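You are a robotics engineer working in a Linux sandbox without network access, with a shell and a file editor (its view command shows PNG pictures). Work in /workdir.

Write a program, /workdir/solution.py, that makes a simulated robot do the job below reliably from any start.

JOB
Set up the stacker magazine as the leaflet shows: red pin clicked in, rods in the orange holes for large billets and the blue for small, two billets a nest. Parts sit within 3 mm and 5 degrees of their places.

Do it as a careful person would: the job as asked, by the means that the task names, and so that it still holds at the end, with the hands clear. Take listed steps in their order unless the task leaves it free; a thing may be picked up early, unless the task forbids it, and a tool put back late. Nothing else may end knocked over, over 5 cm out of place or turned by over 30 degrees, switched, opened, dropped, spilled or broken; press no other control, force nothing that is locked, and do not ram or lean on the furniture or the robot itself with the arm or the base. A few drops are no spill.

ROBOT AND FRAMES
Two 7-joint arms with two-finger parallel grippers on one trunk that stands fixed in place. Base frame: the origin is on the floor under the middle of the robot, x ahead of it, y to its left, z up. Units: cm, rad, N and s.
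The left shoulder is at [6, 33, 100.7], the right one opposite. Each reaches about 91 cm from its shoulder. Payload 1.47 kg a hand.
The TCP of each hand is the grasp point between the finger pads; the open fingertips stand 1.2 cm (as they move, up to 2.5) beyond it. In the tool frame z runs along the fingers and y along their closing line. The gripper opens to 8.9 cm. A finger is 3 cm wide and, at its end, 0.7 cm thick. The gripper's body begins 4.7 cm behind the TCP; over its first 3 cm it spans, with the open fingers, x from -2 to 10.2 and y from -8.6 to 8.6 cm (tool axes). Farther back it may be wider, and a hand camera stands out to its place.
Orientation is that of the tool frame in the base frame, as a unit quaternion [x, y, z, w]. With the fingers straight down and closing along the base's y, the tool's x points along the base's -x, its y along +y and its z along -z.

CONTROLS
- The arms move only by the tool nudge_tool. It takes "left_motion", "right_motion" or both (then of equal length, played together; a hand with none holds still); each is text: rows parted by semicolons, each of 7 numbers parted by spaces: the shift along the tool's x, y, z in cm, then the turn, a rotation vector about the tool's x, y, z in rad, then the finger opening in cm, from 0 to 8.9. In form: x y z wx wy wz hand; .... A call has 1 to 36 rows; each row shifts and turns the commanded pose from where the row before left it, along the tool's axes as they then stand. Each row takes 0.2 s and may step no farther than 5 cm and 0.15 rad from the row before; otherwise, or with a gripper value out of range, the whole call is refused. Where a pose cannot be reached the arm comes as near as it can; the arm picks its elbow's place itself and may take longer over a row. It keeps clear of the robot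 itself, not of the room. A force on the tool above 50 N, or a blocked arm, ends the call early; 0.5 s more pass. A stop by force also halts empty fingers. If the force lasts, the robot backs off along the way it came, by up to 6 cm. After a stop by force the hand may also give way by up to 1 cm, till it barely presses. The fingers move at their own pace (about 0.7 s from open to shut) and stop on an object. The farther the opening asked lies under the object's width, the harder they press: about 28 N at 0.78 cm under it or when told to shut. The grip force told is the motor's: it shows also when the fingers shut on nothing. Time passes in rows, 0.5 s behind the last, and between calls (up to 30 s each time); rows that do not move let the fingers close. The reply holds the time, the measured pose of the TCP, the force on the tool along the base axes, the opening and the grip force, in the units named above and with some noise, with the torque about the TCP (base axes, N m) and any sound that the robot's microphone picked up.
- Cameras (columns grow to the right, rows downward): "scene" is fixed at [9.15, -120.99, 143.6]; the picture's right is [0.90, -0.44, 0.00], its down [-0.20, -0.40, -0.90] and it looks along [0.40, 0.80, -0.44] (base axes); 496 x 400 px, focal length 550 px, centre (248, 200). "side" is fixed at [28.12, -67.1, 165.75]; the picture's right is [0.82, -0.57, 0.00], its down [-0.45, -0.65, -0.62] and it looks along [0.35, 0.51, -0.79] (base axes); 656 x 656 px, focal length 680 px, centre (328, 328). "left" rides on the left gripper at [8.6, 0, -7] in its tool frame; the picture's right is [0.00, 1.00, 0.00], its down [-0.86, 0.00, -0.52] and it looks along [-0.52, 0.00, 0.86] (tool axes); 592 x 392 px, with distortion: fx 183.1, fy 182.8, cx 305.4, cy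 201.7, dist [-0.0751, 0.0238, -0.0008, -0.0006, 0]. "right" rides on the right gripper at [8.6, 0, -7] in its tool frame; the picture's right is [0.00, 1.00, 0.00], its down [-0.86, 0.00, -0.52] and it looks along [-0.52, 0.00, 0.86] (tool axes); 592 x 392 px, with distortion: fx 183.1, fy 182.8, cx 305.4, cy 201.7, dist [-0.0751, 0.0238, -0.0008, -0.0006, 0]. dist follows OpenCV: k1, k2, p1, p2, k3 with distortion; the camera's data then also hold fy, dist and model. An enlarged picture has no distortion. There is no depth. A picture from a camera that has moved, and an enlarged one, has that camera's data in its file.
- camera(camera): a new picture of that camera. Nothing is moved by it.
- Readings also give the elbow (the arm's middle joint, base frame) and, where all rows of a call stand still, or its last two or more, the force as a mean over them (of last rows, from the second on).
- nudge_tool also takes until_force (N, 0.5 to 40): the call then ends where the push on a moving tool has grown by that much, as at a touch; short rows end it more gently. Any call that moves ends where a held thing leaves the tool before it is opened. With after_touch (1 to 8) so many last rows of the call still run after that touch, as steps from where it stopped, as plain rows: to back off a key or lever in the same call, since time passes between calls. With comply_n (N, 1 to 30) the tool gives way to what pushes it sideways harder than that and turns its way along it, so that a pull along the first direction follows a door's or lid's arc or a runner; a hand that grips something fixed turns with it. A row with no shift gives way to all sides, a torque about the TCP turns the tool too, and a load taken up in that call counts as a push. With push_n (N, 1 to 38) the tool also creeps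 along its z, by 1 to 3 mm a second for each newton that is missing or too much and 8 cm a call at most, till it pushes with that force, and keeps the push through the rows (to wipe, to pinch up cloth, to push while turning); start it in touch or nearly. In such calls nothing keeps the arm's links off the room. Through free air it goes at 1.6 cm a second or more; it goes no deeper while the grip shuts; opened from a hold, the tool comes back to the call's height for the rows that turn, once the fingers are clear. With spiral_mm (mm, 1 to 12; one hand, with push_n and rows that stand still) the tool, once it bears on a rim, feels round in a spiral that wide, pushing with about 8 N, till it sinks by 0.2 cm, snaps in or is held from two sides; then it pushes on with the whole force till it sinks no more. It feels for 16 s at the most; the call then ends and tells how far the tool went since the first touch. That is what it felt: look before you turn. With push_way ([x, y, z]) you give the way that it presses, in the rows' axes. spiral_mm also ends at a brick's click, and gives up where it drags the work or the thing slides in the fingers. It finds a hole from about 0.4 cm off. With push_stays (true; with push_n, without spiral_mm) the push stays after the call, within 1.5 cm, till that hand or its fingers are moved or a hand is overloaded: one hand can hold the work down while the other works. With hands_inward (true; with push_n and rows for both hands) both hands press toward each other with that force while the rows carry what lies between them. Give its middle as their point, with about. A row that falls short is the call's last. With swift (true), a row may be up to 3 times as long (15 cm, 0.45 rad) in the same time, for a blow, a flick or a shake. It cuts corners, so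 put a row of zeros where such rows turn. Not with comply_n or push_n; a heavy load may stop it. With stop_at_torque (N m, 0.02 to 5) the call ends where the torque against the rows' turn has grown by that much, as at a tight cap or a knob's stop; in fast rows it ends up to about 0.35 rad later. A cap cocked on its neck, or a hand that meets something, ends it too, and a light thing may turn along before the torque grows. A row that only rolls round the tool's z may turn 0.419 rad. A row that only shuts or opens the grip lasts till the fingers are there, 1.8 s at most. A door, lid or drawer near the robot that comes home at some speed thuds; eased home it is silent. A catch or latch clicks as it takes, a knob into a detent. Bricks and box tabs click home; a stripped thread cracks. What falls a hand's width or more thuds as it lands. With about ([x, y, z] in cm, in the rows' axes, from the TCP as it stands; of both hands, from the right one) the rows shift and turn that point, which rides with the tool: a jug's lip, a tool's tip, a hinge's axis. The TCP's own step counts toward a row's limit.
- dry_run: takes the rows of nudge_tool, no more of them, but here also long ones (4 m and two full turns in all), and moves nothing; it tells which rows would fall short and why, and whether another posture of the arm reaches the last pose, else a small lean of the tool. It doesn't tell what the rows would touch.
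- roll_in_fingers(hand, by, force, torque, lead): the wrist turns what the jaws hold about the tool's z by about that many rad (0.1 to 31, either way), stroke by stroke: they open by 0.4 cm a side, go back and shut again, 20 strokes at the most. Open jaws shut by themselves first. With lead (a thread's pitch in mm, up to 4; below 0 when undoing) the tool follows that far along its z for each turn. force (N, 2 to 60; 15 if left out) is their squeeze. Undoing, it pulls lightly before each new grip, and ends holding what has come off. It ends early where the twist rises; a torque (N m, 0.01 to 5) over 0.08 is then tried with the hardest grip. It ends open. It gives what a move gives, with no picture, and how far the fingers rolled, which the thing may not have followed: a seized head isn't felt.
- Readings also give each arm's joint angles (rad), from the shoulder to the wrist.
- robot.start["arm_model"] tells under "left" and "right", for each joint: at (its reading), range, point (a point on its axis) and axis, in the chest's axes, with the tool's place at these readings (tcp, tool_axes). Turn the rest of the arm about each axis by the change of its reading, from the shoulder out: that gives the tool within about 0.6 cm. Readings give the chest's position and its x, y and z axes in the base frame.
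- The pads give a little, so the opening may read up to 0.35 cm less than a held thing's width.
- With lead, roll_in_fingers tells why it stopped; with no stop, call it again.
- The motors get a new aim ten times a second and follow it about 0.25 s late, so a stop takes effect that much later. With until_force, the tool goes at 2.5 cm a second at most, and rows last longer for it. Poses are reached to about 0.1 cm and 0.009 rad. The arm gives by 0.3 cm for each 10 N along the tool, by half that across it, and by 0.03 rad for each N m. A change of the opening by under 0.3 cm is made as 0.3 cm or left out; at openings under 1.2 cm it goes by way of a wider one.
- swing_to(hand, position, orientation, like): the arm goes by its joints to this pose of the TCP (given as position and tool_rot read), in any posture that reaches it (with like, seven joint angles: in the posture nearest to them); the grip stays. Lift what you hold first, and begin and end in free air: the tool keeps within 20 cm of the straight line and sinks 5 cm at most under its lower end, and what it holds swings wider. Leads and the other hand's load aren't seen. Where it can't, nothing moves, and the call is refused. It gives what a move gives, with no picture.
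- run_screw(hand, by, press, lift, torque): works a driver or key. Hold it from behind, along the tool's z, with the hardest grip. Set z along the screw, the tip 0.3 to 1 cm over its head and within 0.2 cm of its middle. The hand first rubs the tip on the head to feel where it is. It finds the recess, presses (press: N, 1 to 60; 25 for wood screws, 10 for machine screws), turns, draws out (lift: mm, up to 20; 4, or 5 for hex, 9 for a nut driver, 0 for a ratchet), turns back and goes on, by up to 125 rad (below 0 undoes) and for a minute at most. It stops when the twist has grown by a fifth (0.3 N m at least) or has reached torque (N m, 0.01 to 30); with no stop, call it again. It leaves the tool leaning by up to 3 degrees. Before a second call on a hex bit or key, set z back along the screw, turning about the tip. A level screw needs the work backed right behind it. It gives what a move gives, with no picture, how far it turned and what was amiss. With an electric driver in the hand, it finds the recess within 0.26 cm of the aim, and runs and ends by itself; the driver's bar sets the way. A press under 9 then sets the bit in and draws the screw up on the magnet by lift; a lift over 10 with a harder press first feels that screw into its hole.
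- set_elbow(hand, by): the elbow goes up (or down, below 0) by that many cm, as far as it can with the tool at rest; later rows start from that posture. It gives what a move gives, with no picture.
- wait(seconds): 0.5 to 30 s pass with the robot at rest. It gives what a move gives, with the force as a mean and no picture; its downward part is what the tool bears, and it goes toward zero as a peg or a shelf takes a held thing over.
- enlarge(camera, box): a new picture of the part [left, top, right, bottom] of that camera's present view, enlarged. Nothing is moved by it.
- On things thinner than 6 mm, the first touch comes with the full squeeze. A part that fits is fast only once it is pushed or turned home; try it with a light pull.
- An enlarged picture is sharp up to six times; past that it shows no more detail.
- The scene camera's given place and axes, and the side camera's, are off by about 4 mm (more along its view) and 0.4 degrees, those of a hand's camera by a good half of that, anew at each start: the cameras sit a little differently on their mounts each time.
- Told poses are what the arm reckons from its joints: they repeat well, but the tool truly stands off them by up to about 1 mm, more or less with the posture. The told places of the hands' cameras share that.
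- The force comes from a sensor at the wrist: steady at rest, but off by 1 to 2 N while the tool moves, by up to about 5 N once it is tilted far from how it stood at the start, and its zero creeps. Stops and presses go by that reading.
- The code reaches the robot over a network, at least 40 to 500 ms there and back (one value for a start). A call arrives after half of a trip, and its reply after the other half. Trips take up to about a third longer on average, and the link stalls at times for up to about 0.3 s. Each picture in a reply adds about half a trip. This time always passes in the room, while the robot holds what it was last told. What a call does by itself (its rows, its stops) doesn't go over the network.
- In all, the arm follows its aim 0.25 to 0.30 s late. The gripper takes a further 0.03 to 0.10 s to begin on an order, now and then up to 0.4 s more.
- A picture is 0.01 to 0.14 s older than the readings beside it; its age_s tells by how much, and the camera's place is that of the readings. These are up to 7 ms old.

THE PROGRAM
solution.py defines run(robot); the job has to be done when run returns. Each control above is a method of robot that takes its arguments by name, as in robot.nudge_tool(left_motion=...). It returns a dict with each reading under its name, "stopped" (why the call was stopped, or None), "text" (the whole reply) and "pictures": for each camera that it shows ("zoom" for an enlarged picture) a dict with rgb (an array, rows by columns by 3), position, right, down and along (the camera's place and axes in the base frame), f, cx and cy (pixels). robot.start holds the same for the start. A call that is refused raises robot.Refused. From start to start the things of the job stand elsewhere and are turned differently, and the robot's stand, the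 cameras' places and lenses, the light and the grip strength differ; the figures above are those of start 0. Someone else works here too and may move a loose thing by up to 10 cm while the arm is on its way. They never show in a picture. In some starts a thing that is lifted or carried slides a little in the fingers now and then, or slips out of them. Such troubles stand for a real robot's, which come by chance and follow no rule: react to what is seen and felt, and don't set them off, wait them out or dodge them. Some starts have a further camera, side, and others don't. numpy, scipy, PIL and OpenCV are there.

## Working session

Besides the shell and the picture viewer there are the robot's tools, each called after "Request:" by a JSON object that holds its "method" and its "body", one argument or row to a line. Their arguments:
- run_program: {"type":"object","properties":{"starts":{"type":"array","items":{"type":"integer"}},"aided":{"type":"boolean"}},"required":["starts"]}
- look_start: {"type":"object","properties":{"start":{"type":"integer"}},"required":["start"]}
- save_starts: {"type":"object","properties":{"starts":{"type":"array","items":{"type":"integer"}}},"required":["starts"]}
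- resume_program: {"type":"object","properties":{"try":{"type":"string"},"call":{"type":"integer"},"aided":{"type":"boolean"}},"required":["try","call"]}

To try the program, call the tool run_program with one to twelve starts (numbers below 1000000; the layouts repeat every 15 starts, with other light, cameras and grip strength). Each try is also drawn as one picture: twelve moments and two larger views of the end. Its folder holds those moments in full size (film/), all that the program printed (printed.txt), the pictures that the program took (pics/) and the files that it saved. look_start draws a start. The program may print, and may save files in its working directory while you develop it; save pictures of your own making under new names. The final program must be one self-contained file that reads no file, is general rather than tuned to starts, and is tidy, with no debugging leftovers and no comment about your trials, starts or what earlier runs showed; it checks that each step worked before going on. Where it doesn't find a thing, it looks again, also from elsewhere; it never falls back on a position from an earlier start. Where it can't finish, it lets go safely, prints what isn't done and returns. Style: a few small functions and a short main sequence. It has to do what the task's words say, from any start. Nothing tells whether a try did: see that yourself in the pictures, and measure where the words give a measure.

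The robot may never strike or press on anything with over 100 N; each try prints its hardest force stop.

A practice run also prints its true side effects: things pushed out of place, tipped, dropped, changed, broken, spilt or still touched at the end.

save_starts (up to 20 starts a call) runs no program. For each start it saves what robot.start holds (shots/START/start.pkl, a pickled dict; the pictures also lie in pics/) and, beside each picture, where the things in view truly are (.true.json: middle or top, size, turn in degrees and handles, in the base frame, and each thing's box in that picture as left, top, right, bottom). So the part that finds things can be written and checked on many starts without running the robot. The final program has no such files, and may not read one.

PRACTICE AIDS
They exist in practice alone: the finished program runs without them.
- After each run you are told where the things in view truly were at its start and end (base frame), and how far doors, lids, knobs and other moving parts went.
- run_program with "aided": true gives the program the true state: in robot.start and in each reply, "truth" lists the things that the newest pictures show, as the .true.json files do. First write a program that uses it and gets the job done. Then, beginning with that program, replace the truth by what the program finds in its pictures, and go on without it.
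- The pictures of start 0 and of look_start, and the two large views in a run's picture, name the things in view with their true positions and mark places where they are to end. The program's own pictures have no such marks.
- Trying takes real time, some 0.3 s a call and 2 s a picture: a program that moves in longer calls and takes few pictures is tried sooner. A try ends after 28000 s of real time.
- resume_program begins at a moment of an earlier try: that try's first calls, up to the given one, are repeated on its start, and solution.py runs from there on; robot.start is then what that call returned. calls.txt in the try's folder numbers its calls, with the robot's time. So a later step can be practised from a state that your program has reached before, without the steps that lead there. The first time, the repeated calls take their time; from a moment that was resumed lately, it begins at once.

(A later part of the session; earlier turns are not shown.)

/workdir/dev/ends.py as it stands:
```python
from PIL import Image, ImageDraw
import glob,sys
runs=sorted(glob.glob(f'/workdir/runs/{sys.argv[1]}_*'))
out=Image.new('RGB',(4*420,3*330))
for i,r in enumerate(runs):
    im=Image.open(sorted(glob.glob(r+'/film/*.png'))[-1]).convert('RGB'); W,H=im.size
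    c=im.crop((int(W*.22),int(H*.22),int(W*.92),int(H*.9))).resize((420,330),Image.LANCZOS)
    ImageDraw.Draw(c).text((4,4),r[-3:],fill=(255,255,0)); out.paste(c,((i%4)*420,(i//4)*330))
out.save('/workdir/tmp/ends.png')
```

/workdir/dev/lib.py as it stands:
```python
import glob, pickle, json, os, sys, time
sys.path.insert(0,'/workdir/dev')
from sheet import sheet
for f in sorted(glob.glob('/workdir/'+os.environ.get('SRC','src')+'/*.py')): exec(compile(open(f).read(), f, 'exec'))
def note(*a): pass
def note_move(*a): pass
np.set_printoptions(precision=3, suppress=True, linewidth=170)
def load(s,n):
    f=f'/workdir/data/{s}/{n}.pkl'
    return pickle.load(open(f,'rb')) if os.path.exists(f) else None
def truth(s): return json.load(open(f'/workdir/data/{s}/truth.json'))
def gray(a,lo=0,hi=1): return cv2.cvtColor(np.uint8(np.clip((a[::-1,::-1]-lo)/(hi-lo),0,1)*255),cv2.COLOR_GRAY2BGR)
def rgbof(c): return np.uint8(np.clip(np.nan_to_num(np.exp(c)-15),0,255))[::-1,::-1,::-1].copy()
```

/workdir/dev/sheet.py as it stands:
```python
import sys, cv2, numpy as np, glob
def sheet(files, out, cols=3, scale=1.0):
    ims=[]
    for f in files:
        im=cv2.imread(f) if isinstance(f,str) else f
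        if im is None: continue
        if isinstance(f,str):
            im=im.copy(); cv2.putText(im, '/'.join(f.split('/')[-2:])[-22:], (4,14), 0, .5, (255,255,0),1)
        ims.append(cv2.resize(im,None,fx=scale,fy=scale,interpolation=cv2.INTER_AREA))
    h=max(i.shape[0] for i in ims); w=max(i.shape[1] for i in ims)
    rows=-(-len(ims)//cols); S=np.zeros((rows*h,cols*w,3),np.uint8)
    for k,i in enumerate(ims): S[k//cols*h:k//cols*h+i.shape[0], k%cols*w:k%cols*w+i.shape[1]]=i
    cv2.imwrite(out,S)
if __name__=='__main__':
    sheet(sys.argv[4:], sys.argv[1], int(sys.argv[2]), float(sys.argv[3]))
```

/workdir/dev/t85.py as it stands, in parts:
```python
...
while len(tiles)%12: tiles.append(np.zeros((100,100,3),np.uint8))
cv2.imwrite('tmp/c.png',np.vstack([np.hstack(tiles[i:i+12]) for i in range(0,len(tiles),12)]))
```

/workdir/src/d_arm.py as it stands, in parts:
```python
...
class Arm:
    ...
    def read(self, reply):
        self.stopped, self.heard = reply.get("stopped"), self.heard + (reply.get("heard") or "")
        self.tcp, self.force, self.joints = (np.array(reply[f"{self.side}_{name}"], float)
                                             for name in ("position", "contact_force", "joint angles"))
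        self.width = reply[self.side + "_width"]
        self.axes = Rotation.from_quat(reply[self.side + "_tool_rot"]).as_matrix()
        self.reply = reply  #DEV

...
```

View /workdir/tmp/p.png

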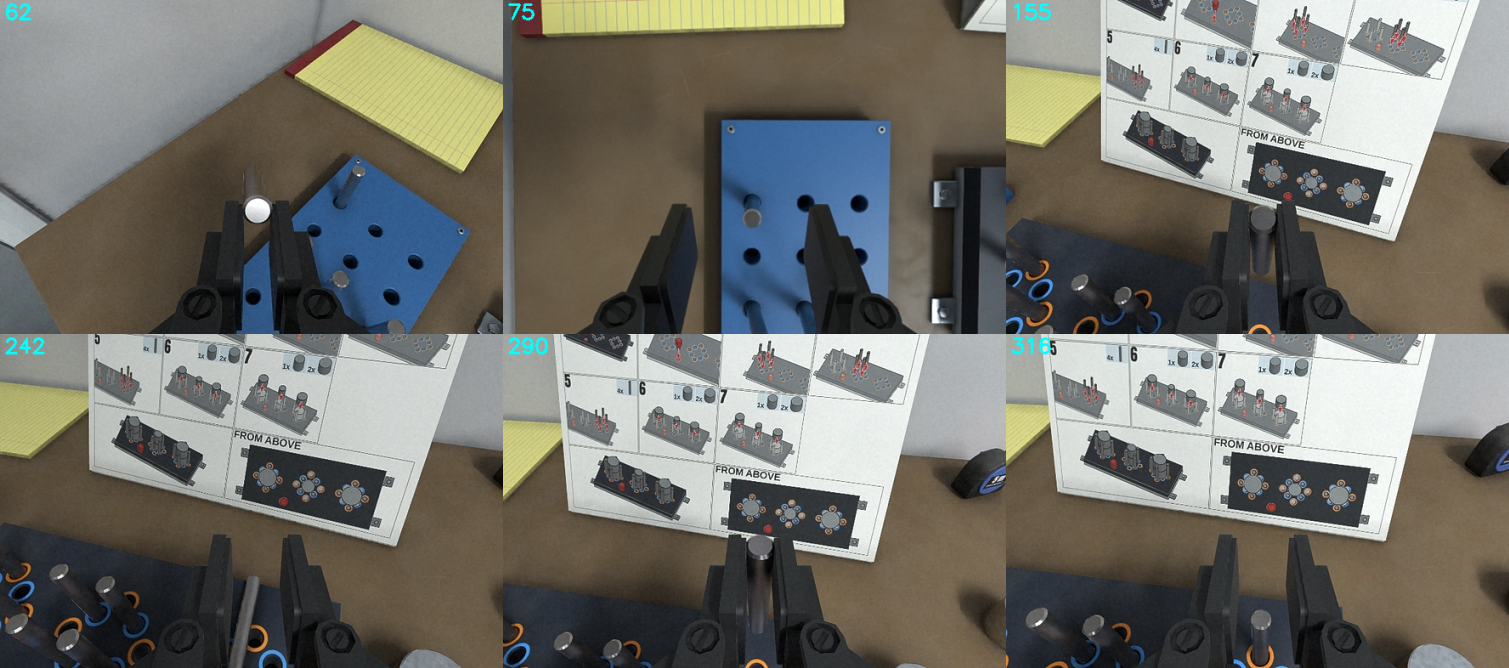

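```bash
cd /workdir && sed -n 1,200p dev/build.py | head -120; cat > dev/t86.py <<'EOF'
import glob,re
for f in sorted(glob.glob('runs/0[2-5]*/log.txt')):
    L=open(f).read().split('\n')
    for i,l in enumerate(L):
        m=re.match(r'MOVE (\w+) rod \[(.*?)\] y(\S+) t(\S+) w \S+ -> \[(.*?)\] y(\S+) t(\S+) rise',l)
        if not m: continue
        a=[float(v) for v in m[2].split()]; b=[float(v) for v in m[5].split()]
        if a[2]<80 and b[2]>82:
            out=[];shot=None
            for k in range(i+1,min(i+200,len(L))):
                if L[k].startswith('MOVE'): break
                if 'shot' in L[k] and shot is None: shot=L[k].split()[0]
                if 'put: short' in L[k] or 'spiral: short' in L[k]: out.append(L[k].split()[-1].strip(']') or L[k].split()[-2])
                if 'TROUBLE' in L[k]: out.append(L[k][8:40]); break
            print(f[5:-8],i+1,shot,m[1],'z',a[2],'t',m[4],'->',b[2],'t',m[7],out)
EOF
python dev/t86.py
```

```text
import glob, sys
src=''.join(open(f).read() for f in sorted(glob.glob('/workdir/src/*.py')))
if 'final' in sys.argv: src=''.join(l for l in src.splitlines(True) if not l.rstrip().endswith('#DEV'))
else: src+=open('/workdir/dev/devtail.py').read()
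for a in sys.argv[1:]:
    if a.startswith('mode_'): src+=open(f'/workdir/dev/{a}.py').read()
compile(src,'solution.py','exec'); open('/workdir/solution.py','w').write(src); print(len(src.splitlines()),'lines')
023_start52 313 #246 right z 74.66 t -15 -> 84.26 t 75 ['-0.27']
024_start60 449 #331 right z 77.85 t -25 -> 84.25 t 65 ['0.18']
024_start60 587 #431 left z 77.85 t -25 -> 84.25 t 65 ['1.99']
024_start60 687 #509 right z 77.85 t -25 -> 84.25 t 65 ['-0.06']
024_start60 727 #545 right z 74.65 t -15 -> 84.25 t 75 ['0.15']
024_start60 812 #607 right z 74.65 t -15 -> 84.25 t 75 ['-0.1']
024_start61 369 None right z 74.68 t -25 -> 84.28 t 65 ['the fingers missed a rod']
024_start61 424 #321 right z 74.68 t -25 -> 84.28 t 65 ['1.67']
024_start61 470 None right z 74.68 t -25 -> 84.28 t 65 ['dropped on purpose']
024_start61 525 #402 right z 74.68 t -15 -> 84.28 t 75 ['1.45', 'a rod did not get to its place']
024_start61 604 #464 left z 77.88 t -25 -> 84.28 t 65 ['1.68', '1.7', '1.66', '1.58', '1.54']
024_start61 766 #590 right z 77.88 t -25 -> 84.28 t 65 ['-0.12']
024_start61 929 #710 left z 77.88 t -25 -> 84.28 t 65 ['-0.2', 'a rod did not get to its place']
024_start61 1116 #848 right z 74.68 t -15 -> 84.28 t 75 ['-0.02']
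024_start61 1226 #928 left z 74.68 t -25 -> 84.28 t 65 ['1.87', '1.84', '1.84', '1.81', '1.76', '1.78', '1.73', '0.68']
024_start62 1171 #811 left z 77.07 t -15 -> 84.17 t 75 ['0.18']
024_start62 1255 None right z 77.77 t -25 -> 84.17 t 65 ['the fingers missed a rod']
024_start62 1309 #907 right z 77.77 t -25 -> 84.17 t 65 ['1.93', '1.91', '1.92', '-0.09', 'no rod is in reach']
024_start62 1762 #1230 right z 74.57 t -15 -> 84.17 t 75 ['0.07', 'no rod is in reach']
024_start63 312 #230 right z 77.91 t -25 -> 84.31 t 65 ['-0.37', 'a rod does not sit in its place']
024_start63 380 #280 right z 77.91 t -25 -> 84.31 t 65 ['2.05', 'a rod did not get to its place']
024_start63 583 #434 right z 77.91 t -25 -> 84.31 t 65 ['1.89', '1.87', '1.82', '1.78', '-0.22']
024_start63 725 #546 right z 74.71 t -25 -> 84.31 t 65 ['0.22']
024_start63 817 #616 left z 77.91 t -25 -> 84.31 t 65 ['1.2', 'a rod did not get to its place']
024_start63 895 None right z 77.91 t -25 -> 84.31 t 65 ['the fingers missed a rod']
024_start63 947 #713 right z 77.91 t -25 -> 84.31 t 65 ['1.54', 'a rod does not sit in its place']
024_start63 1021 None left z 77.91 t -25 -> 84.31 t 65 ['a rod was lost in lifting']
024_start63 1072 #806 right z 77.91 t -25 -> 84.31 t 65 ['1.79', '1.78', '1.75', '1.73', '-0.27']
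024_start63 1235 #933 right z 74.71 t -25 -> 84.31 t 65 ['-0.1']
024_start64 212 #163 left z 77.78 t -25 -> 84.18 t 65 ['1.79', '1.8', '1.78', '1.75', '1.73', '1.65', '1.51', '1.31', '0.64', 'a rod does not sit in its place']
024_start64 478 #374 right z 74.58 t -15 -> 84.18 t 75 ['-0.17']
024_start64 566 #436 left z 77.78 t -15 -> 84.18 t 75 ['-0.12']
024_start64 727 #556 left z 74.58 t -25 -> 84.18 t 65 ['1.99', '1.99', '1.95', '1.95', '1.92', '1.9', '1.87', '0.66']
024_start64 1146 #865 right z 74.58 t -25 -> 84.18 t 65 ['-0.14', 'no rod is in reach']
024_start66 345 #259 right z 77.82 t -25 -> 84.22 t 65 ['-0.1']
024_start66 625 #465 right z 74.62 t -15 -> 84.22 t 75 ['-0.17']
024_start66 1381 #1005 left z 74.62 t -15 -> 84.22 t 75 ['-0.07']
025_start67 300 #237 left z 74.65 t -15 -> 84.25 t 75 ['1.87']
025_start67 403 #319 left z 77.15 t -15 -> 84.25 t 75 ['1.88']
025_start67 606 #473 right z 77.85 t -25 -> 84.25 t 65 ['0.11']
025_start68 173 #139 right z 77.8 t -25 -> 84.2 t 65 ['0.14']
025_start68 257 #202 left z 74.6 t -15 -> 84.2 t 75 ['0.17']
025_start68 364 #281 left z 74.6 t -15 -> 84.2 t 75 ['-0.08', 'a rod does not sit in its place']
025_start68 433 #332 right z 77.8 t -25 -> 84.2 t 65 ['0.08']
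025_start68 902 #682 right z 74.6 t -15 -> 84.2 t 75 ['-0.21']
025_start69 280 #217 right z 74.65 t -15 -> 84.25 t 75 ['-0.07']
025_start69 1153 #845 right z 74.65 t -15 -> 84.25 t 75 ['0.03']
025_start69 1267 #931 left z 77.85 t -15 -> 84.25 t 75 ['0.01']
025_start70 234 None left z 77.16 t -25 -> 84.26 t 65 ['a rod was lost in lifting']
025_start70 288 #225 left z 77.16 t -15 -> 84.26 t 75 ['-0.22']
025_start70 370 #285 left z 74.66 t -25 -> 84.26 t 65 ['-0.12']
025_start70 497 #381 right z 74.66 t -15 -> 84.26 t 75 ['-0.11']
025_start70 690 #528 right z 77.86 t -25 -> 83.46 t 65 ['-0.01']
025_start70 843 #645 right z 77.86 t -25 -> 84.26 t 65 ['0.03']
025_start71 204 #168 right z 74.54 t -15 -> 84.14 t 75 ['-0.11']
025_start71 447 #346 left z 77.74 t -25 -> 84.14 t 65 ['0.01']
025_start71 561 #432 right z 77.74 t -25 -> 84.14 t 65 ['0.09']
025_start71 667 #518 right z 74.54 t -15 -> 84.14 t 75 ['-0.08']
025_start72 523 #387 right z 74.82 t -25 -> 84.42 t 65 ['-0.26']
025_start72 549 #408 right z 74.82 t -15 -> 84.42 t 75 ['-0.12']
025_start72 639 #473 left z 74.82 t -25 -> 84.42 t 65 ['0.07']
027_start106 210 #170 right z 74.62 t -15 -> 84.22 t 75 ['-0.08']
029_start140 212 #174 left z 77.72 t -25 -> 84.12 t 65 ['-0.06']
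040_start412 61 #57 right z 74.64 t -15 -> 84.24 t 75 ['0.17']
046_start412 223 #177 left z 77.9 t -15 -> 84.3 t 75 ['-0.02']
046_start412 304 #237 left z 74.7 t -15 -> 84.3 t 75 ['2.07', '2.04', '1.89', '1.74', '-0.4', 'a rod does not sit in its place']
046_start412 420 #327 left z 77.9 t -15 -> 84.3 t 75 ['-0.23']
046_start412 882 #680 left z 74.7 t -15 -> 83.5 t 75 ['-0.14']
046_start412 908 #702 left z 74.7 t -15 -> 83.5 t 75 ['0.04']
046_start412 1056 #816 left z 74.7 t -15 -> 84.3 t 75 ['1.58']
046_start419 301 None right z 74.69 t -15 -> 84.29 t 75 ['a rod was lost in lifting']
046_start419 360 #275 right z 74.69 t -15 -> 84.29 t 75 ['-0.25']
046_start419 465 #354 right z 74.69 t -15 -> 84.29 t 75 ['0.42']
046_start419 560 None right z 77.89 t -15 -> 84.29 t 75 ['the fingers missed a rod']
046_start419 617 None right z 77.89 t -15 -> 84.29 t 75 ['the fingers missed a rod']
046_start419 674 #507 right z 77.89 t -15 -> 84.29 t 75 ['-0.37', 'a rod does not sit in its place']
046_start419 761 #572 right z 74.69 t -15 -> 84.29 t 75 ['-0.27']
046_start419 1127 #855 left z 74.69 t -15 -> 84.29 t 75 ['-0.45']
046_start423 339 #261 left z 74.71 t -15 -> 84.31 t 75 ['-0.11', 'a rod does not sit in its place']
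046_start423 409 #311 right z 77.91 t -15 -> 84.31 t 75 ['0.15']
046_start423 435 #333 right z 74.71 t -15 -> 84.31 t 75 ['0.07']
046_start423 641 #488 right z 74.71 t -15 -> 84.31 t 75 ['0.07']
046_start423 812 #617 right z 77.91 t -15 -> 83.51 t 75 ['0.01']
046_start423 1197 #914 right z 74.71 t -15 -> 84.31 t 75 ['-0.09']
046_start424 249 #198 left z 74.57 t -25 -> 84.17 t 65 ['-0.28', 'a rod does not sit in its place']
046_start424 319 None left z 77.77 t -15 -> 84.17 t 75 ['a rod was lost in lifting']
046_start424 375 #291 left z 77.77 t -15 -> 84.17 t 75 ['-0.31', 'a rod does not sit in its place']
046_start424 445 None left z 77.77 t -15 -> 84.17 t 75 ['a rod was lost in lifting']
046_start424 501 #383 left z 77.77 t -15 -> 84.17 t 75 ['0.16']
046_start424 938 None right z 77.77 t -15 -> 83.37 t 75 ['a rod was lost in lifting']
046_start427 300 #236 left z 77.88 t -15 -> 84.28 t 75 ['1.64']
046_start427 438 #345 left z 74.68 t -15 -> 84.28 t 75 ['1.64']
046_start427 666 #515 left z 74.68 t -15 -> 84.28 t 75 ['0.83']
046_start435 258 #210 right z 74.6 t -15 -> 84.2 t 75 ['0.09']
046_start435 364 #292 right z 74.6 t -15 -> 84.2 t 75 ['0.1']
046_start435 469 #372 right z 74.6 t -15 -> 84.2 t 75 ['0.22']
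046_start435 638 None right z 77.8 t -15 -> 84.2 t 75 ['a rod was lost in lifting']
046_start435 694 #535 right z 77.8 t -15 -> 84.2 t 75 ['-0.42']
046_start435 837 #642 right z 74.6 t -25 -> 84.2 t 65 ['-0.1']
046_start435 944 #726 right z 74.6 t -15 -> 84.2 t 75 ['1.86', 'no rod is in reach']
047_start72 66 #68 right z 74.82 t -15 -> 84.42 t 75 ['1.88', '1.86', '1.86', '1.88', '1.87', '1.85', '1.88', '1.84', 'a rod did not get to its place']
048_start72 91 #92 left z 74.82 t -15 -> 84.42 t 75 ['1.96']
050_start436 70 #62 right z 77.84 t -25 -> 83.44 t 65 ['-0.37']
050_start436 189 #155 right z 74.64 t -15 -> 84.24 t 75 ['1.8', '1.75', '1.67', '1.67', '1.62', '1.5', '1.39', '1.08', 'a rod does not sit in its place']
050_start436 357 #290 right z 77.84 t -15 -> 84.24 t 75 ['2.03']
```

```bash
cd /workdir && cat dev/devtail.py | cut -c1-260; python dev/t86.py > tmp/regrips.txt; python - <<'EOF'
import pickle
d=pickle.load(open('runs/050_start436/s155.pkl','rb')); print({k:(v if k!='rgb' else v.shape) for k,v in d.items()})
d=pickle.load(open('runs/024_start61/s464.pkl','rb')); print({k:(v if k not in('rgb','truth') else len(v)) for k,v in d.items()})
EOF
```

```text
import pickle as _pickle, time as _time, json as _json
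np.set_printoptions(precision=2, suppress=True, linewidth=200)
_S = dict(n=0, calls=0, t0=_time.time(), truth={})
def note(*a): print(*[round(float(x), 2) if isinstance(x, (float, np.floating)) else x for x in a], file=open('log.txt', 'a'))
def note_move(arm, options):
    r = arm.reply
    extra = [l.replace('; the commanded pose', '|').split('|')[0] for l in r['text'].split('\n') if not l.startswith(('left_', 'right_', 'chest', 't:', 'stops so far'))]
    import re
    extra = [e for e in (re.sub(r'(left|right) joints allow a turn.*?\]', '', l) for l in extra) if e.strip()]
    held = []
    for t in r.get('truth') or []:
        c = np.array(t['centre'])
        if np.linalg.norm(c - arm.tcp) < 7 and arm.width > arm.opening + 0.3 and abs((arm.axes.T @ (c - arm.tcp))[1]) < 0.8 and apart(c, arm.tcp) < 2.5 + 3 * (t.get('tilt', 0) > 45):
            held += ['HELD', arm.axes.T @ (c - arm.tcp), 'tilt', t.get('tilt')]
    note('      #%d t%.0f %s' % (_S['calls'], r['t'], arm.side[0]), arm.tcp, 'y%.0f t%.0f w%.2f/%.1f' % (math.atan2(arm.axes[0, 1], -arm.axes[1, 1]) / DEG, math.atan2(arm.axes[2, 0], -arm.axes[2, 2]) / DEG, arm.width, arm.opening), 'F', np.array(r[arm.side + '
def note_shot(arm, shot):
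    _pickle.dump(dict(shot, t=arm.reply['t'], mount=arm.mount, tcp=arm.tcp, tool=arm.axes, side=arm.side, width=arm.width, truth=_S.get('last')), open('s%03d.pkl' % _S['calls'], 'wb'))
    note('      #%d shot' % _S['calls'], arm.side)
def note_plan(m, goal):
    note('MOVE', m.arm.side, m.part.kind.name, m.part.top, 'y%.0f t%.0f' % (m.taking.yaw / DEG, m.taking.tilt / DEG), 'w', m.hold.width, '->', m.place.top, 'y%.0f t%.0f rise %.1f' % (m.putting.yaw / DEG, m.putting.tilt / DEG, m.putting.rise), 'cost', m.cost, '
class Recorder:
    def __init__(self, robot):
        self._r = robot; self.start = dict(robot.start); self.Refused = robot.Refused
        if 'arm_model' not in self.start: self.start['arm_model'] = _MODEL
    def __getattr__(self, name):
        def call(**kw):
            _S['calls'] += 1
            r = getattr(self._r, name)(**kw)
            if r.get('truth'): _S['last'] = r['truth']
            return r
        return call
_MODEL = {'left': {'at': [0.64315, -0.40841, -0.27053, 2.12319, -0.10559, 1.4118, -2.73144], 'range': [[-3.05433, 3.05433], [-2.02458, 2.05949], [-3.05433, 3.05433], [-0.05236, 3.15905], [-3.05433, 3.05433], [-1.65806, 3.10669], [-3.05433, 3.05433]], 'point': 

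def truth_off(part):
    for t in _S.get('last') or []:
        if math.dist(t['centre'], part.middle) < 1.5: return 'truth', t['centre']
    return ''
_survey = survey
def survey(arms, bench):
    views = _survey(arms, bench)
    T = {tuple(np.round(t['centre'])): t for v in views for t in _TR.get(id(v.shot), [])}
    odd = [(t['name'][:5], t['centre'], 'b%.0f' % (t['yaw'] + 90), t['tilt']) for t in T.values() if 3 < t.get('tilt', 0) < 177]
    note('SURVEYED', len(views), 'missing', [bench.missing(k) for k in KINDS], 'odd', odd)
    _pickle.dump(dict(plate=bench.plate, rack=bench.rack, leaflet=bench.leaflet, loose=[(p.kind.name, p.top, p.axis) for p in bench.loose], placed=[(p.kind.name, p.top, p.axis) for p in bench.placed], truth=list(T.values())), open('b%03d.pkl' % _S['calls'], 'w
    return views
_TR = {}
_note_shot = note_shot
def note_shot(arm, shot):
    _TR[id(shot)] = _S.get('last') or []; _note_shot(arm, shot)
{'position': array([ 68.85, -21.73, 104.99]), 'right': array([ 2.602e-01, -9.656e-01, -9.000e-04]), 'down': array([-0.7004, -0.188 , -0.6885]), 'along': array([ 0.6647,  0.1798, -0.7252]), 'f': 339.2, 'cx': 296.1, 'cy': 199.1, 'age_s': 0.032, 'rgb': (393, 592, 3), 't': 773.4, 'mount': array([-2.23466399e-01, -1.05011618e-01,  1.04461206e-02, -3.02386529e-03,
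        1.27049819e-03, -9.56624312e-05]), 'tcp': array([ 73.28, -20.58,  94.89]), 'tool': array([[ 2.55371787e-01,  2.59068737e-01,  9.31487327e-01],
       [ 6.90010628e-02, -9.65858755e-01,  2.49711270e-01],
       [ 9.64377573e-01,  5.04402513e-04, -2.64529094e-01]]), 'side': 'right', 'width': 1.19, 'truth': None}
{'position': array([ 63.73,   4.98, 105.65]), 'right': array([-3.869e-01, -9.222e-01, -2.000e-04]), 'down': array([-0.7662,  0.3216, -0.5563]), 'along': array([ 0.513 , -0.2151, -0.831 ]), 'f': 339.2, 'cx': 296.1, 'cy': 199.1, 'age_s': 0.024, 'rgb': 393, 't': 970.2, 'mount': array([-0.12169641, -0.03716371,  0.04864364,  0.00112077,  0.00142389,
        0.00283077]), 'tcp': array([66.23,  3.96, 94.9 ]), 'tool': array([[ 3.91168875e-01, -3.86308944e-01,  8.35315695e-01],
       [-1.63150380e-01, -9.22369189e-01, -3.50167151e-01],
       [ 9.05742163e-01,  6.92417528e-04, -4.23828569e-01]]), 'side': 'left', 'width': 1.15, 'truth': 16}
```

```bash
cd /workdir && cat > dev/t87.py <<'EOF'
from lib import *
rows=[l.split(None,3) for l in open('tmp/regrips.txt')]
S=[]
for run,line,shot,rest in rows:
    if shot=='None': continue
    f=f'runs/{run}/s{int(shot[1:]):03d}.pkl'
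    if not os.path.exists(f): continue
    d=pickle.load(open(f,'rb')); 
    if abs(d['width']-1.2)>0.3: continue
    tr=[t for t in d.get('truth') or [] if 'rod' in t['name'] and math.dist(t['centre'],d['tcp'])<6.5]
    S.append((run,shot,rest.strip(),d,tr))
pickle.dump(S,open('tmp/held.pkl','wb'))
tiles=[]
for i,(run,shot,rest,d,tr) in enumerate(S):
    t=d['rgb'][170:393,256:336,::-1].copy(); cv2.putText(t,str(i),(1,12),0,0.45,(0,0,255),2)
    out=eval(rest[rest.index('['):]); bad=len(out)>1
    cv2.putText(t,('%d'%len(out))+(' X' if 'rod d' in out[-1] else ''),(1,218),0,0.5,(0,0,255) if bad else (0,255,0),2); tiles.append(t)
    if tr: print(i,run,shot,rest[-60:],(d['tool'].T@(np.array(tr[0]['centre'])-d['tcp'])),tr[0]['tilt'])
while len(tiles)%20: tiles.append(np.zeros_like(tiles[0]))
cv2.imwrite('tmp/c.png',np.vstack([np.hstack(tiles[i:i+20]) for i in range(0,len(tiles),20)]))
EOF
python dev/t87.py
```

```text
0 023_start52 #246 right z 74.66 t -15 -> 84.26 t 75 ['-0.27'] [-2.778 -0.077  3.46 ] 1
1 024_start60 #331 right z 77.85 t -25 -> 84.25 t 65 ['0.18'] [-2.662 -0.02   4.153] 0
2 024_start60 #431 left z 77.85 t -25 -> 84.25 t 65 ['1.99'] [-0.925  0.018  3.44 ] 3
3 024_start60 #509 right z 77.85 t -25 -> 84.25 t 65 ['-0.06'] [-2.479 -0.06   4.076] 0
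4 024_start60 #545 right z 74.65 t -15 -> 84.25 t 75 ['0.15'] [-1.534 -0.002  3.025] 0
5 024_start60 #607 right z 74.65 t -15 -> 84.25 t 75 ['-0.1'] [-1.25  -0.081  3.077] 1
6 024_start61 #321 right z 74.68 t -25 -> 84.28 t 65 ['1.67'] [-2.26   0.07   4.059] 0
7 024_start61 #402 -15 -> 84.28 t 75 ['1.45', 'a rod did not get to its place'] [-2.227  0.103  4.974] 19
8 024_start61 #464  t -25 -> 84.28 t 65 ['1.68', '1.7', '1.66', '1.58', '1.54'] [-1.801  0.265  4.881] 12
9 024_start61 #590 right z 77.88 t -25 -> 84.28 t 65 ['-0.12'] [-2.368  0.133  4.136] 1
10 024_start61 #710 -25 -> 84.28 t 65 ['-0.2', 'a rod did not get to its place'] [0.1   0.078 4.276] 153
11 024_start61 #848 right z 74.68 t -15 -> 84.28 t 75 ['-0.02'] [-2.853  0.075  3.488] 0
12 024_start61 #928 87', '1.84', '1.84', '1.81', '1.76', '1.78', '1.73', '0.68'] [-2.241  0.062  4.182] 3
13 024_start62 #811 left z 77.07 t -15 -> 84.17 t 75 ['0.18'] [-3.215 -0.031  3.27 ] 179
14 024_start62 #907 t 65 ['1.93', '1.91', '1.92', '-0.09', 'no rod is in reach'] [-0.655  0.087  3.43 ] 3
15 024_start62 #1230 t z 74.57 t -15 -> 84.17 t 75 ['0.07', 'no rod is in reach'] [-1.211 -0.021  2.968] 0
16 024_start63 #230 5 -> 84.31 t 65 ['-0.37', 'a rod does not sit in its place'] [-0.578  0.261  6.091] 39
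17 024_start63 #280 -25 -> 84.31 t 65 ['2.05', 'a rod did not get to its place'] [-2.655 -0.152  4.28 ] 3
18 024_start63 #434  -25 -> 84.31 t 65 ['1.89', '1.87', '1.82', '1.78', '-0.22'] [-2.308  0.101  4.39 ] 5
19 024_start63 #546 right z 74.71 t -25 -> 84.31 t 65 ['0.22'] [-2.614  0.005  4.169] 1
20 024_start63 #616  -25 -> 84.31 t 65 ['1.2', 'a rod did not get to its place'] [-0.363  0.018  6.021] 143
21 024_start63 #713 25 -> 84.31 t 65 ['1.54', 'a rod does not sit in its place'] [-1.743  0.051  5.   ] 161
22 024_start63 #806  -25 -> 84.31 t 65 ['1.79', '1.78', '1.75', '1.73', '-0.27'] [-2.236  0.024  4.126] 177
23 024_start63 #933 right z 74.71 t -25 -> 84.31 t 65 ['-0.1'] [-2.38   0.083  3.887] 179
24 024_start64 #163 , '1.51', '1.31', '0.64', 'a rod does not sit in its place'] [-0.644 -0.148  3.295] 177
25 024_start64 #374 right z 74.58 t -15 -> 84.18 t 75 ['-0.17'] [-1.111  0.093  2.862] 180
26 024_start64 #436 left z 77.78 t -15 -> 84.18 t 75 ['-0.12'] [-2.809  0.013  3.413] 1
27 024_start64 #556 .99', '1.99', '1.95', '1.95', '1.92', '1.9', '1.87', '0.66'] [-2.31  -0.052  4.331] 5
28 024_start64 #865  z 74.58 t -25 -> 84.18 t 65 ['-0.14', 'no rod is in reach'] [-2.33   0.095  3.933] 0
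29 024_start66 #259 right z 77.82 t -25 -> 84.22 t 65 ['-0.1'] [-2.381  0.036  4.026] 0
30 024_start66 #465 right z 74.62 t -15 -> 84.22 t 75 ['-0.17'] [-2.679  0.118  3.41 ] 180
31 024_start66 #1005 left z 74.62 t -15 -> 84.22 t 75 ['-0.07'] [-2.806 -0.031  3.396] 1
32 025_start67 #237 left z 74.65 t -15 -> 84.25 t 75 ['1.87'] [-3.012  0.177  3.267] 179
33 025_start67 #319 left z 77.15 t -15 -> 84.25 t 75 ['1.88'] [0.422 0.213 2.375] 0
34 025_start67 #473 right z 77.85 t -25 -> 84.25 t 65 ['0.11'] [-2.656 -0.033  3.838] 180
35 025_start68 #139 right z 77.8 t -25 -> 84.2 t 65 ['0.14'] [-2.639  0.069  3.826] 0
36 025_start68 #202 left z 74.6 t -15 -> 84.2 t 75 ['0.17'] [-1.424 -0.087  2.725] 0
37 025_start68 #281 15 -> 84.2 t 75 ['-0.08', 'a rod does not sit in its place'] [-0.439 -0.049  3.812] 36
38 025_start68 #332 right z 77.8 t -25 -> 84.2 t 65 ['0.08'] [-2.673  0.068  3.803] 1
39 025_start68 #682 right z 74.6 t -15 -> 84.2 t 75 ['-0.21'] [-2.792  0.008  3.076] 180
40 025_start69 #217 right z 74.65 t -15 -> 84.25 t 75 ['-0.07'] [-2.954 -0.064  3.062] 180
41 025_start69 #845 right z 74.65 t -15 -> 84.25 t 75 ['0.03'] [-3.094 -0.091  3.173] 180
42 025_start69 #931 left z 77.85 t -15 -> 84.25 t 75 ['0.01'] [-3.054 -0.007  3.118] 180
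43 025_start70 #225 left z 77.16 t -15 -> 84.26 t 75 ['-0.22'] [-1.288 -0.058  2.587] 179
44 025_start70 #285 left z 74.66 t -25 -> 84.26 t 65 ['-0.12'] [-2.463 -0.066  3.831] 0
45 025_start70 #381 right z 74.66 t -15 -> 84.26 t 75 ['-0.11'] [-2.976 -0.017  3.081] 180
46 025_start70 #528 right z 77.86 t -25 -> 83.46 t 65 ['-0.01'] [-2.481 -0.036  3.867] 179
47 025_start70 #645 right z 77.86 t -25 -> 84.26 t 65 ['0.03'] [-2.567  0.06   3.76 ] 0
48 025_start71 #168 right z 74.54 t -15 -> 84.14 t 75 ['-0.11'] [-1.196  0.036  2.611] 0
49 025_start71 #346 left z 77.74 t -25 -> 84.14 t 65 ['0.01'] [-2.462  0.009  3.808] 1
50 025_start71 #432 right z 77.74 t -25 -> 84.14 t 65 ['0.09'] [-2.576 -0.086  3.795] 1
51 025_start71 #518 right z 74.54 t -15 -> 84.14 t 75 ['-0.08'] [-1.189 -0.005  2.701] 0
52 025_start72 #387 right z 74.82 t -25 -> 84.42 t 65 ['-0.26'] [-2.499 -0.164  3.678] 0
53 025_start72 #408 right z 74.82 t -15 -> 84.42 t 75 ['-0.12'] [-1.484 -0.03   2.59 ] 180
54 025_start72 #473 left z 74.82 t -25 -> 84.42 t 65 ['0.07'] [-2.86   0.048  3.831] 1
58 046_start412 #177 left z 77.9 t -15 -> 84.3 t 75 ['-0.02'] [-3.005 -0.051  3.162] 0
59 046_start412 #237 , '1.89', '1.74', '-0.4', 'a rod does not sit in its place'] [-2.921 -0.052  4.111] 167
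60 046_start412 #327 left z 77.9 t -15 -> 84.3 t 75 ['-0.23'] [-2.846 -0.055  3.161] 180
61 046_start412 #680 left z 74.7 t -15 -> 83.5 t 75 ['-0.14'] [-2.881  0.042  3.199] 0
62 046_start412 #702 left z 74.7 t -15 -> 83.5 t 75 ['0.04'] [-3.123 -0.09   3.235] 0
63 046_start412 #816 left z 74.7 t -15 -> 84.3 t 75 ['1.58'] [ 0.411 -0.092  2.25 ] 180
64 046_start419 #275 right z 74.69 t -15 -> 84.29 t 75 ['-0.25'] [-2.824 -0.057  3.033] 0
65 046_start419 #354 right z 74.69 t -15 -> 84.29 t 75 ['0.42'] [-3.413 -0.047  3.222] 0
66 046_start419 #507 5 -> 84.29 t 75 ['-0.37', 'a rod does not sit in its place'] [-1.396  0.28   5.868] 44
67 046_start419 #572 right z 74.69 t -15 -> 84.29 t 75 ['-0.27'] [-2.995 -0.043  3.091] 0
68 046_start419 #855 left z 74.69 t -15 -> 84.29 t 75 ['-0.45'] [3.06  0.023 1.486] 0
69 046_start423 #261 5 -> 84.31 t 75 ['-0.11', 'a rod does not sit in its place'] [-0.533 -0.063  3.842] 32
70 046_start423 #311 right z 77.91 t -15 -> 84.31 t 75 ['0.15'] [-3.115 -0.114  3.306] 0
71 046_start423 #333 right z 74.71 t -15 -> 84.31 t 75 ['0.07'] [-3.103 -0.116  3.14 ] 180
72 046_start423 #488 right z 74.71 t -15 -> 84.31 t 75 ['0.07'] [-2.998 -0.101  3.152] 1
73 046_start423 #617 right z 77.91 t -15 -> 83.51 t 75 ['0.01'] [-3.061 -0.138  3.113] 0
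74 046_start423 #914 right z 74.71 t -15 -> 84.31 t 75 ['-0.09'] [-3.04  -0.104  3.217] 1
75 046_start424 #198 5 -> 84.17 t 65 ['-0.28', 'a rod does not sit in its place'] [-0.217 -0.011  5.893] 43
76 046_start424 #291 5 -> 84.17 t 75 ['-0.31', 'a rod does not sit in its place'] [-1.079  0.146  5.869] 47
77 046_start424 #383 left z 77.77 t -15 -> 84.17 t 75 ['0.16'] [-3.102  0.027  3.151] 0
78 046_start427 #236 left z 77.88 t -15 -> 84.28 t 75 ['1.64'] [0.52  0.036 2.163] 0
79 046_start427 #345 left z 74.68 t -15 -> 84.28 t 75 ['1.64'] [-1.033 -0.027  2.665] 180
80 046_start427 #515 left z 74.68 t -15 -> 84.28 t 75 ['0.83'] [-1.479  0.03   2.672] 0
81 046_start435 #210 right z 74.6 t -15 -> 84.2 t 75 ['0.09'] [-3.152 -0.06   3.157] 180
82 046_start435 #292 right z 74.6 t -15 -> 84.2 t 75 ['0.1'] [-1.52  -0.067  2.711] 0
83 046_start435 #372 right z 74.6 t -15 -> 84.2 t 75 ['0.22'] [-3.186 -0.01   3.22 ] 180
84 046_start435 #535 right z 77.8 t -15 -> 84.2 t 75 ['-0.42'] [-2.61   0.042  3.021] 0
85 046_start435 #642 right z 74.6 t -25 -> 84.2 t 65 ['-0.1'] [-0.882  0.038  3.084] 179
86 046_start435 #726 ght z 74.6 t -15 -> 84.2 t 75 ['1.86', 'no rod is in reach'] [-1.537 -0.039  2.77 ] 0
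87 047_start72 #68 ', '1.85', '1.88', '1.84', 'a rod did not get to its place'] [-3.003  0.162  3.13 ] 180
88 048_start72 #92 left z 74.82 t -15 -> 84.42 t 75 ['1.96'] [-3.248 -0.089  3.187] 0
```

View /workdir/tmp/c.png

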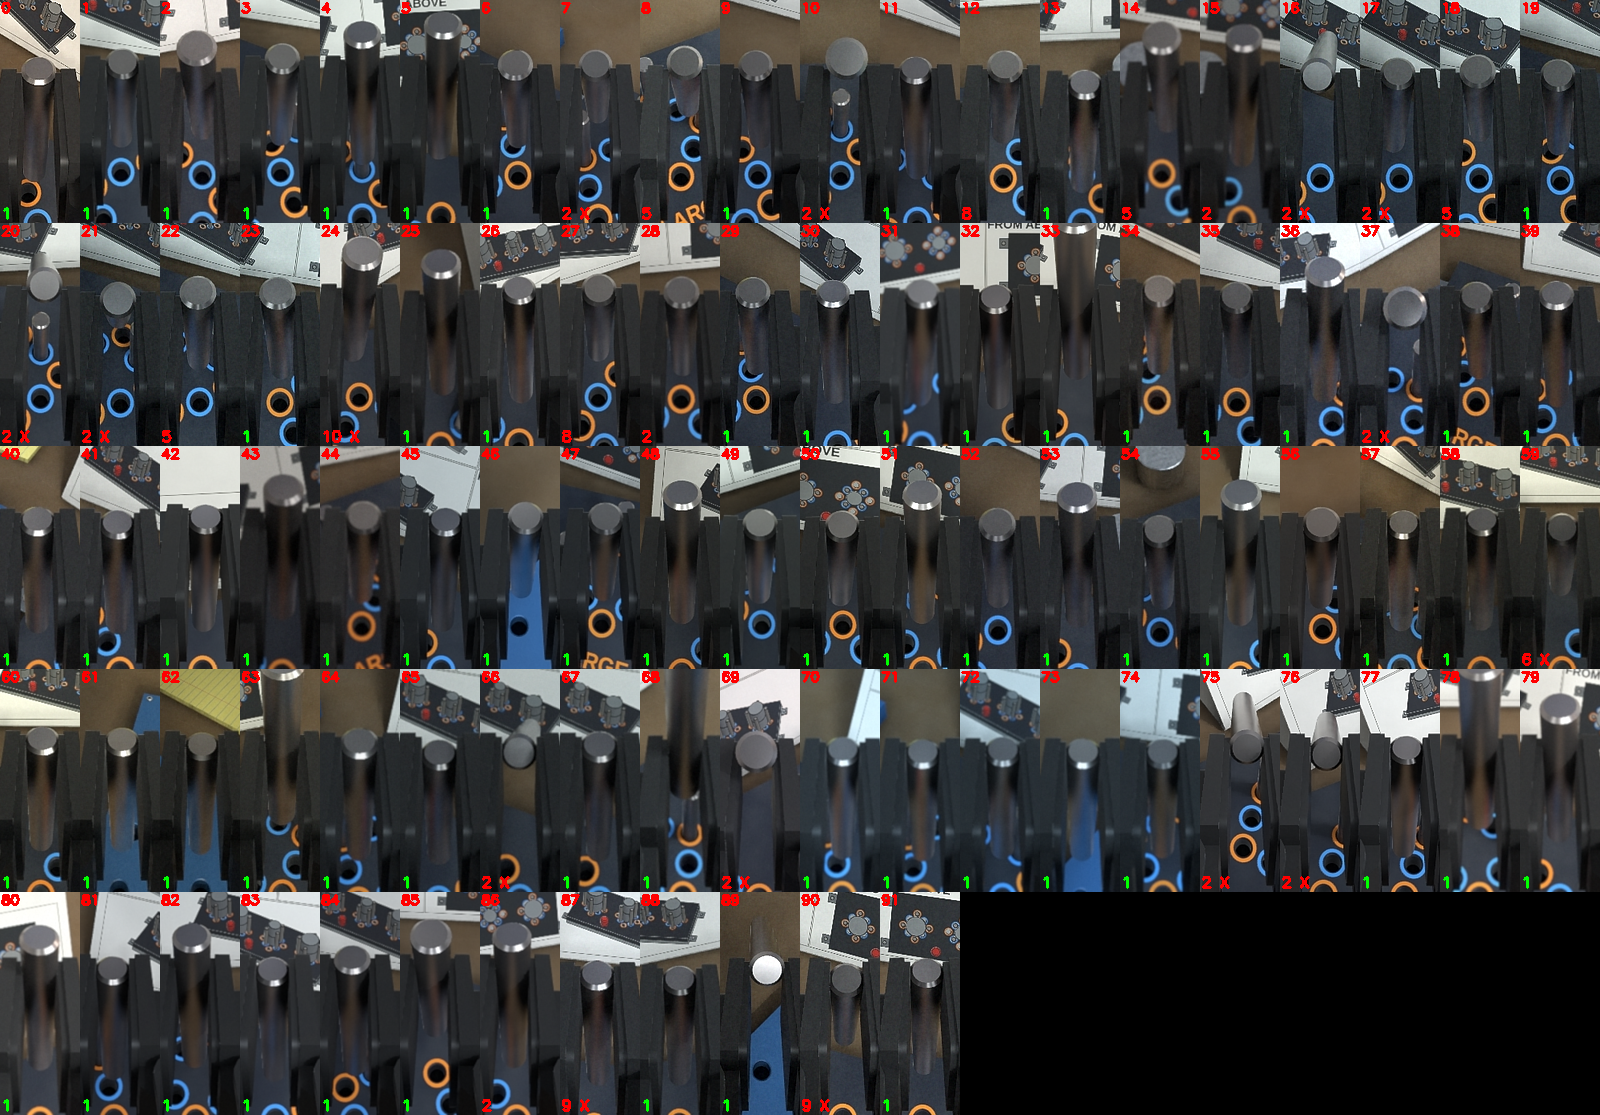

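```bash
cd /workdir; python dev/ends.py 049; tail -n 42 runs/049_start447/calls.txt | tr '\n' ';'; cat runs/049_start447/printed.txt; ls runs/049_start447/pics/*zoom.png | tail -n 8; ls runs/049_start447/pics/*zoom.png | head -n 16 | tr '\n' ' '
```

```text
512 844.9 s nudge_tool;513 846.0 s nudge_tool;514 847.3 s nudge_tool;515 847.5 s enlarge;516 848.8 s nudge_tool;517 850.8 s swing_to;518 852.5 s swing_to;519 854.7 s swing_to;520 855.6 s nudge_tool;521 855.7 s enlarge;522 858.7 s nudge_tool;523 860.6 s nudge_tool;524 861.7 s nudge_tool;525 862.8 s nudge_tool;526 864.1 s nudge_tool;527 865.4 s nudge_tool;528 866.3 s nudge_tool;529 866.5 s enlarge;530 868.1 s swing_to;531 869.6 s swing_to;532 871.0 s swing_to;533 872.3 s swing_to;534 873.2 s nudge_tool;535 873.4 s enlarge;536 876.2 s nudge_tool;537 878.0 s nudge_tool;538 879.1 s nudge_tool;539 880.2 s nudge_tool;540 881.4 s nudge_tool;541 882.7 s nudge_tool;542 883.6 s nudge_tool;543 883.8 s enlarge;544 885.1 s nudge_tool;545 887.1 s swing_to;546 889.1 s swing_to;547 890.5 s swing_to;548 892.9 s swing_to;549 894.2 s nudge_tool;550 895.1 s nudge_tool;551 895.3 s enlarge;552 896.7 s nudge_tool;553 899.0 s swing_to;Looking again: a pin has been moved
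runs/049_start447/pics/555_zoom.png
runs/049_start447/pics/562_zoom.png
runs/049_start447/pics/567_zoom.png
runs/049_start447/pics/573_zoom.png
runs/049_start447/pics/581_zoom.png
runs/049_start447/pics/587_zoom.png
runs/049_start447/pics/596_zoom.png
runs/049_start447/pics/604_zoom.png
runs/049_start447/pics/005_zoom.png runs/049_start447/pics/010_zoom.png runs/049_start447/pics/014_zoom.png runs/049_start447/pics/018_zoom.png runs/049_start447/pics/022_zoom.png runs/049_start447/pics/028_zoom.png runs/049_start447/pics/032_zoom.png runs/049_start447/pics/036_zoom.png runs/049_start447/pics/040_zoom.png runs/049_start447/pics/042_zoom.png runs/049_start447/pics/047_zoom.png runs/049_start447/pics/050_zoom.png runs/049_start447/pics/053_zoom.png runs/049_start447/pics/055_zoom.png runs/049_start447/pics/059_zoom.png runs/049_start447/pics/061_zoom.png 
```

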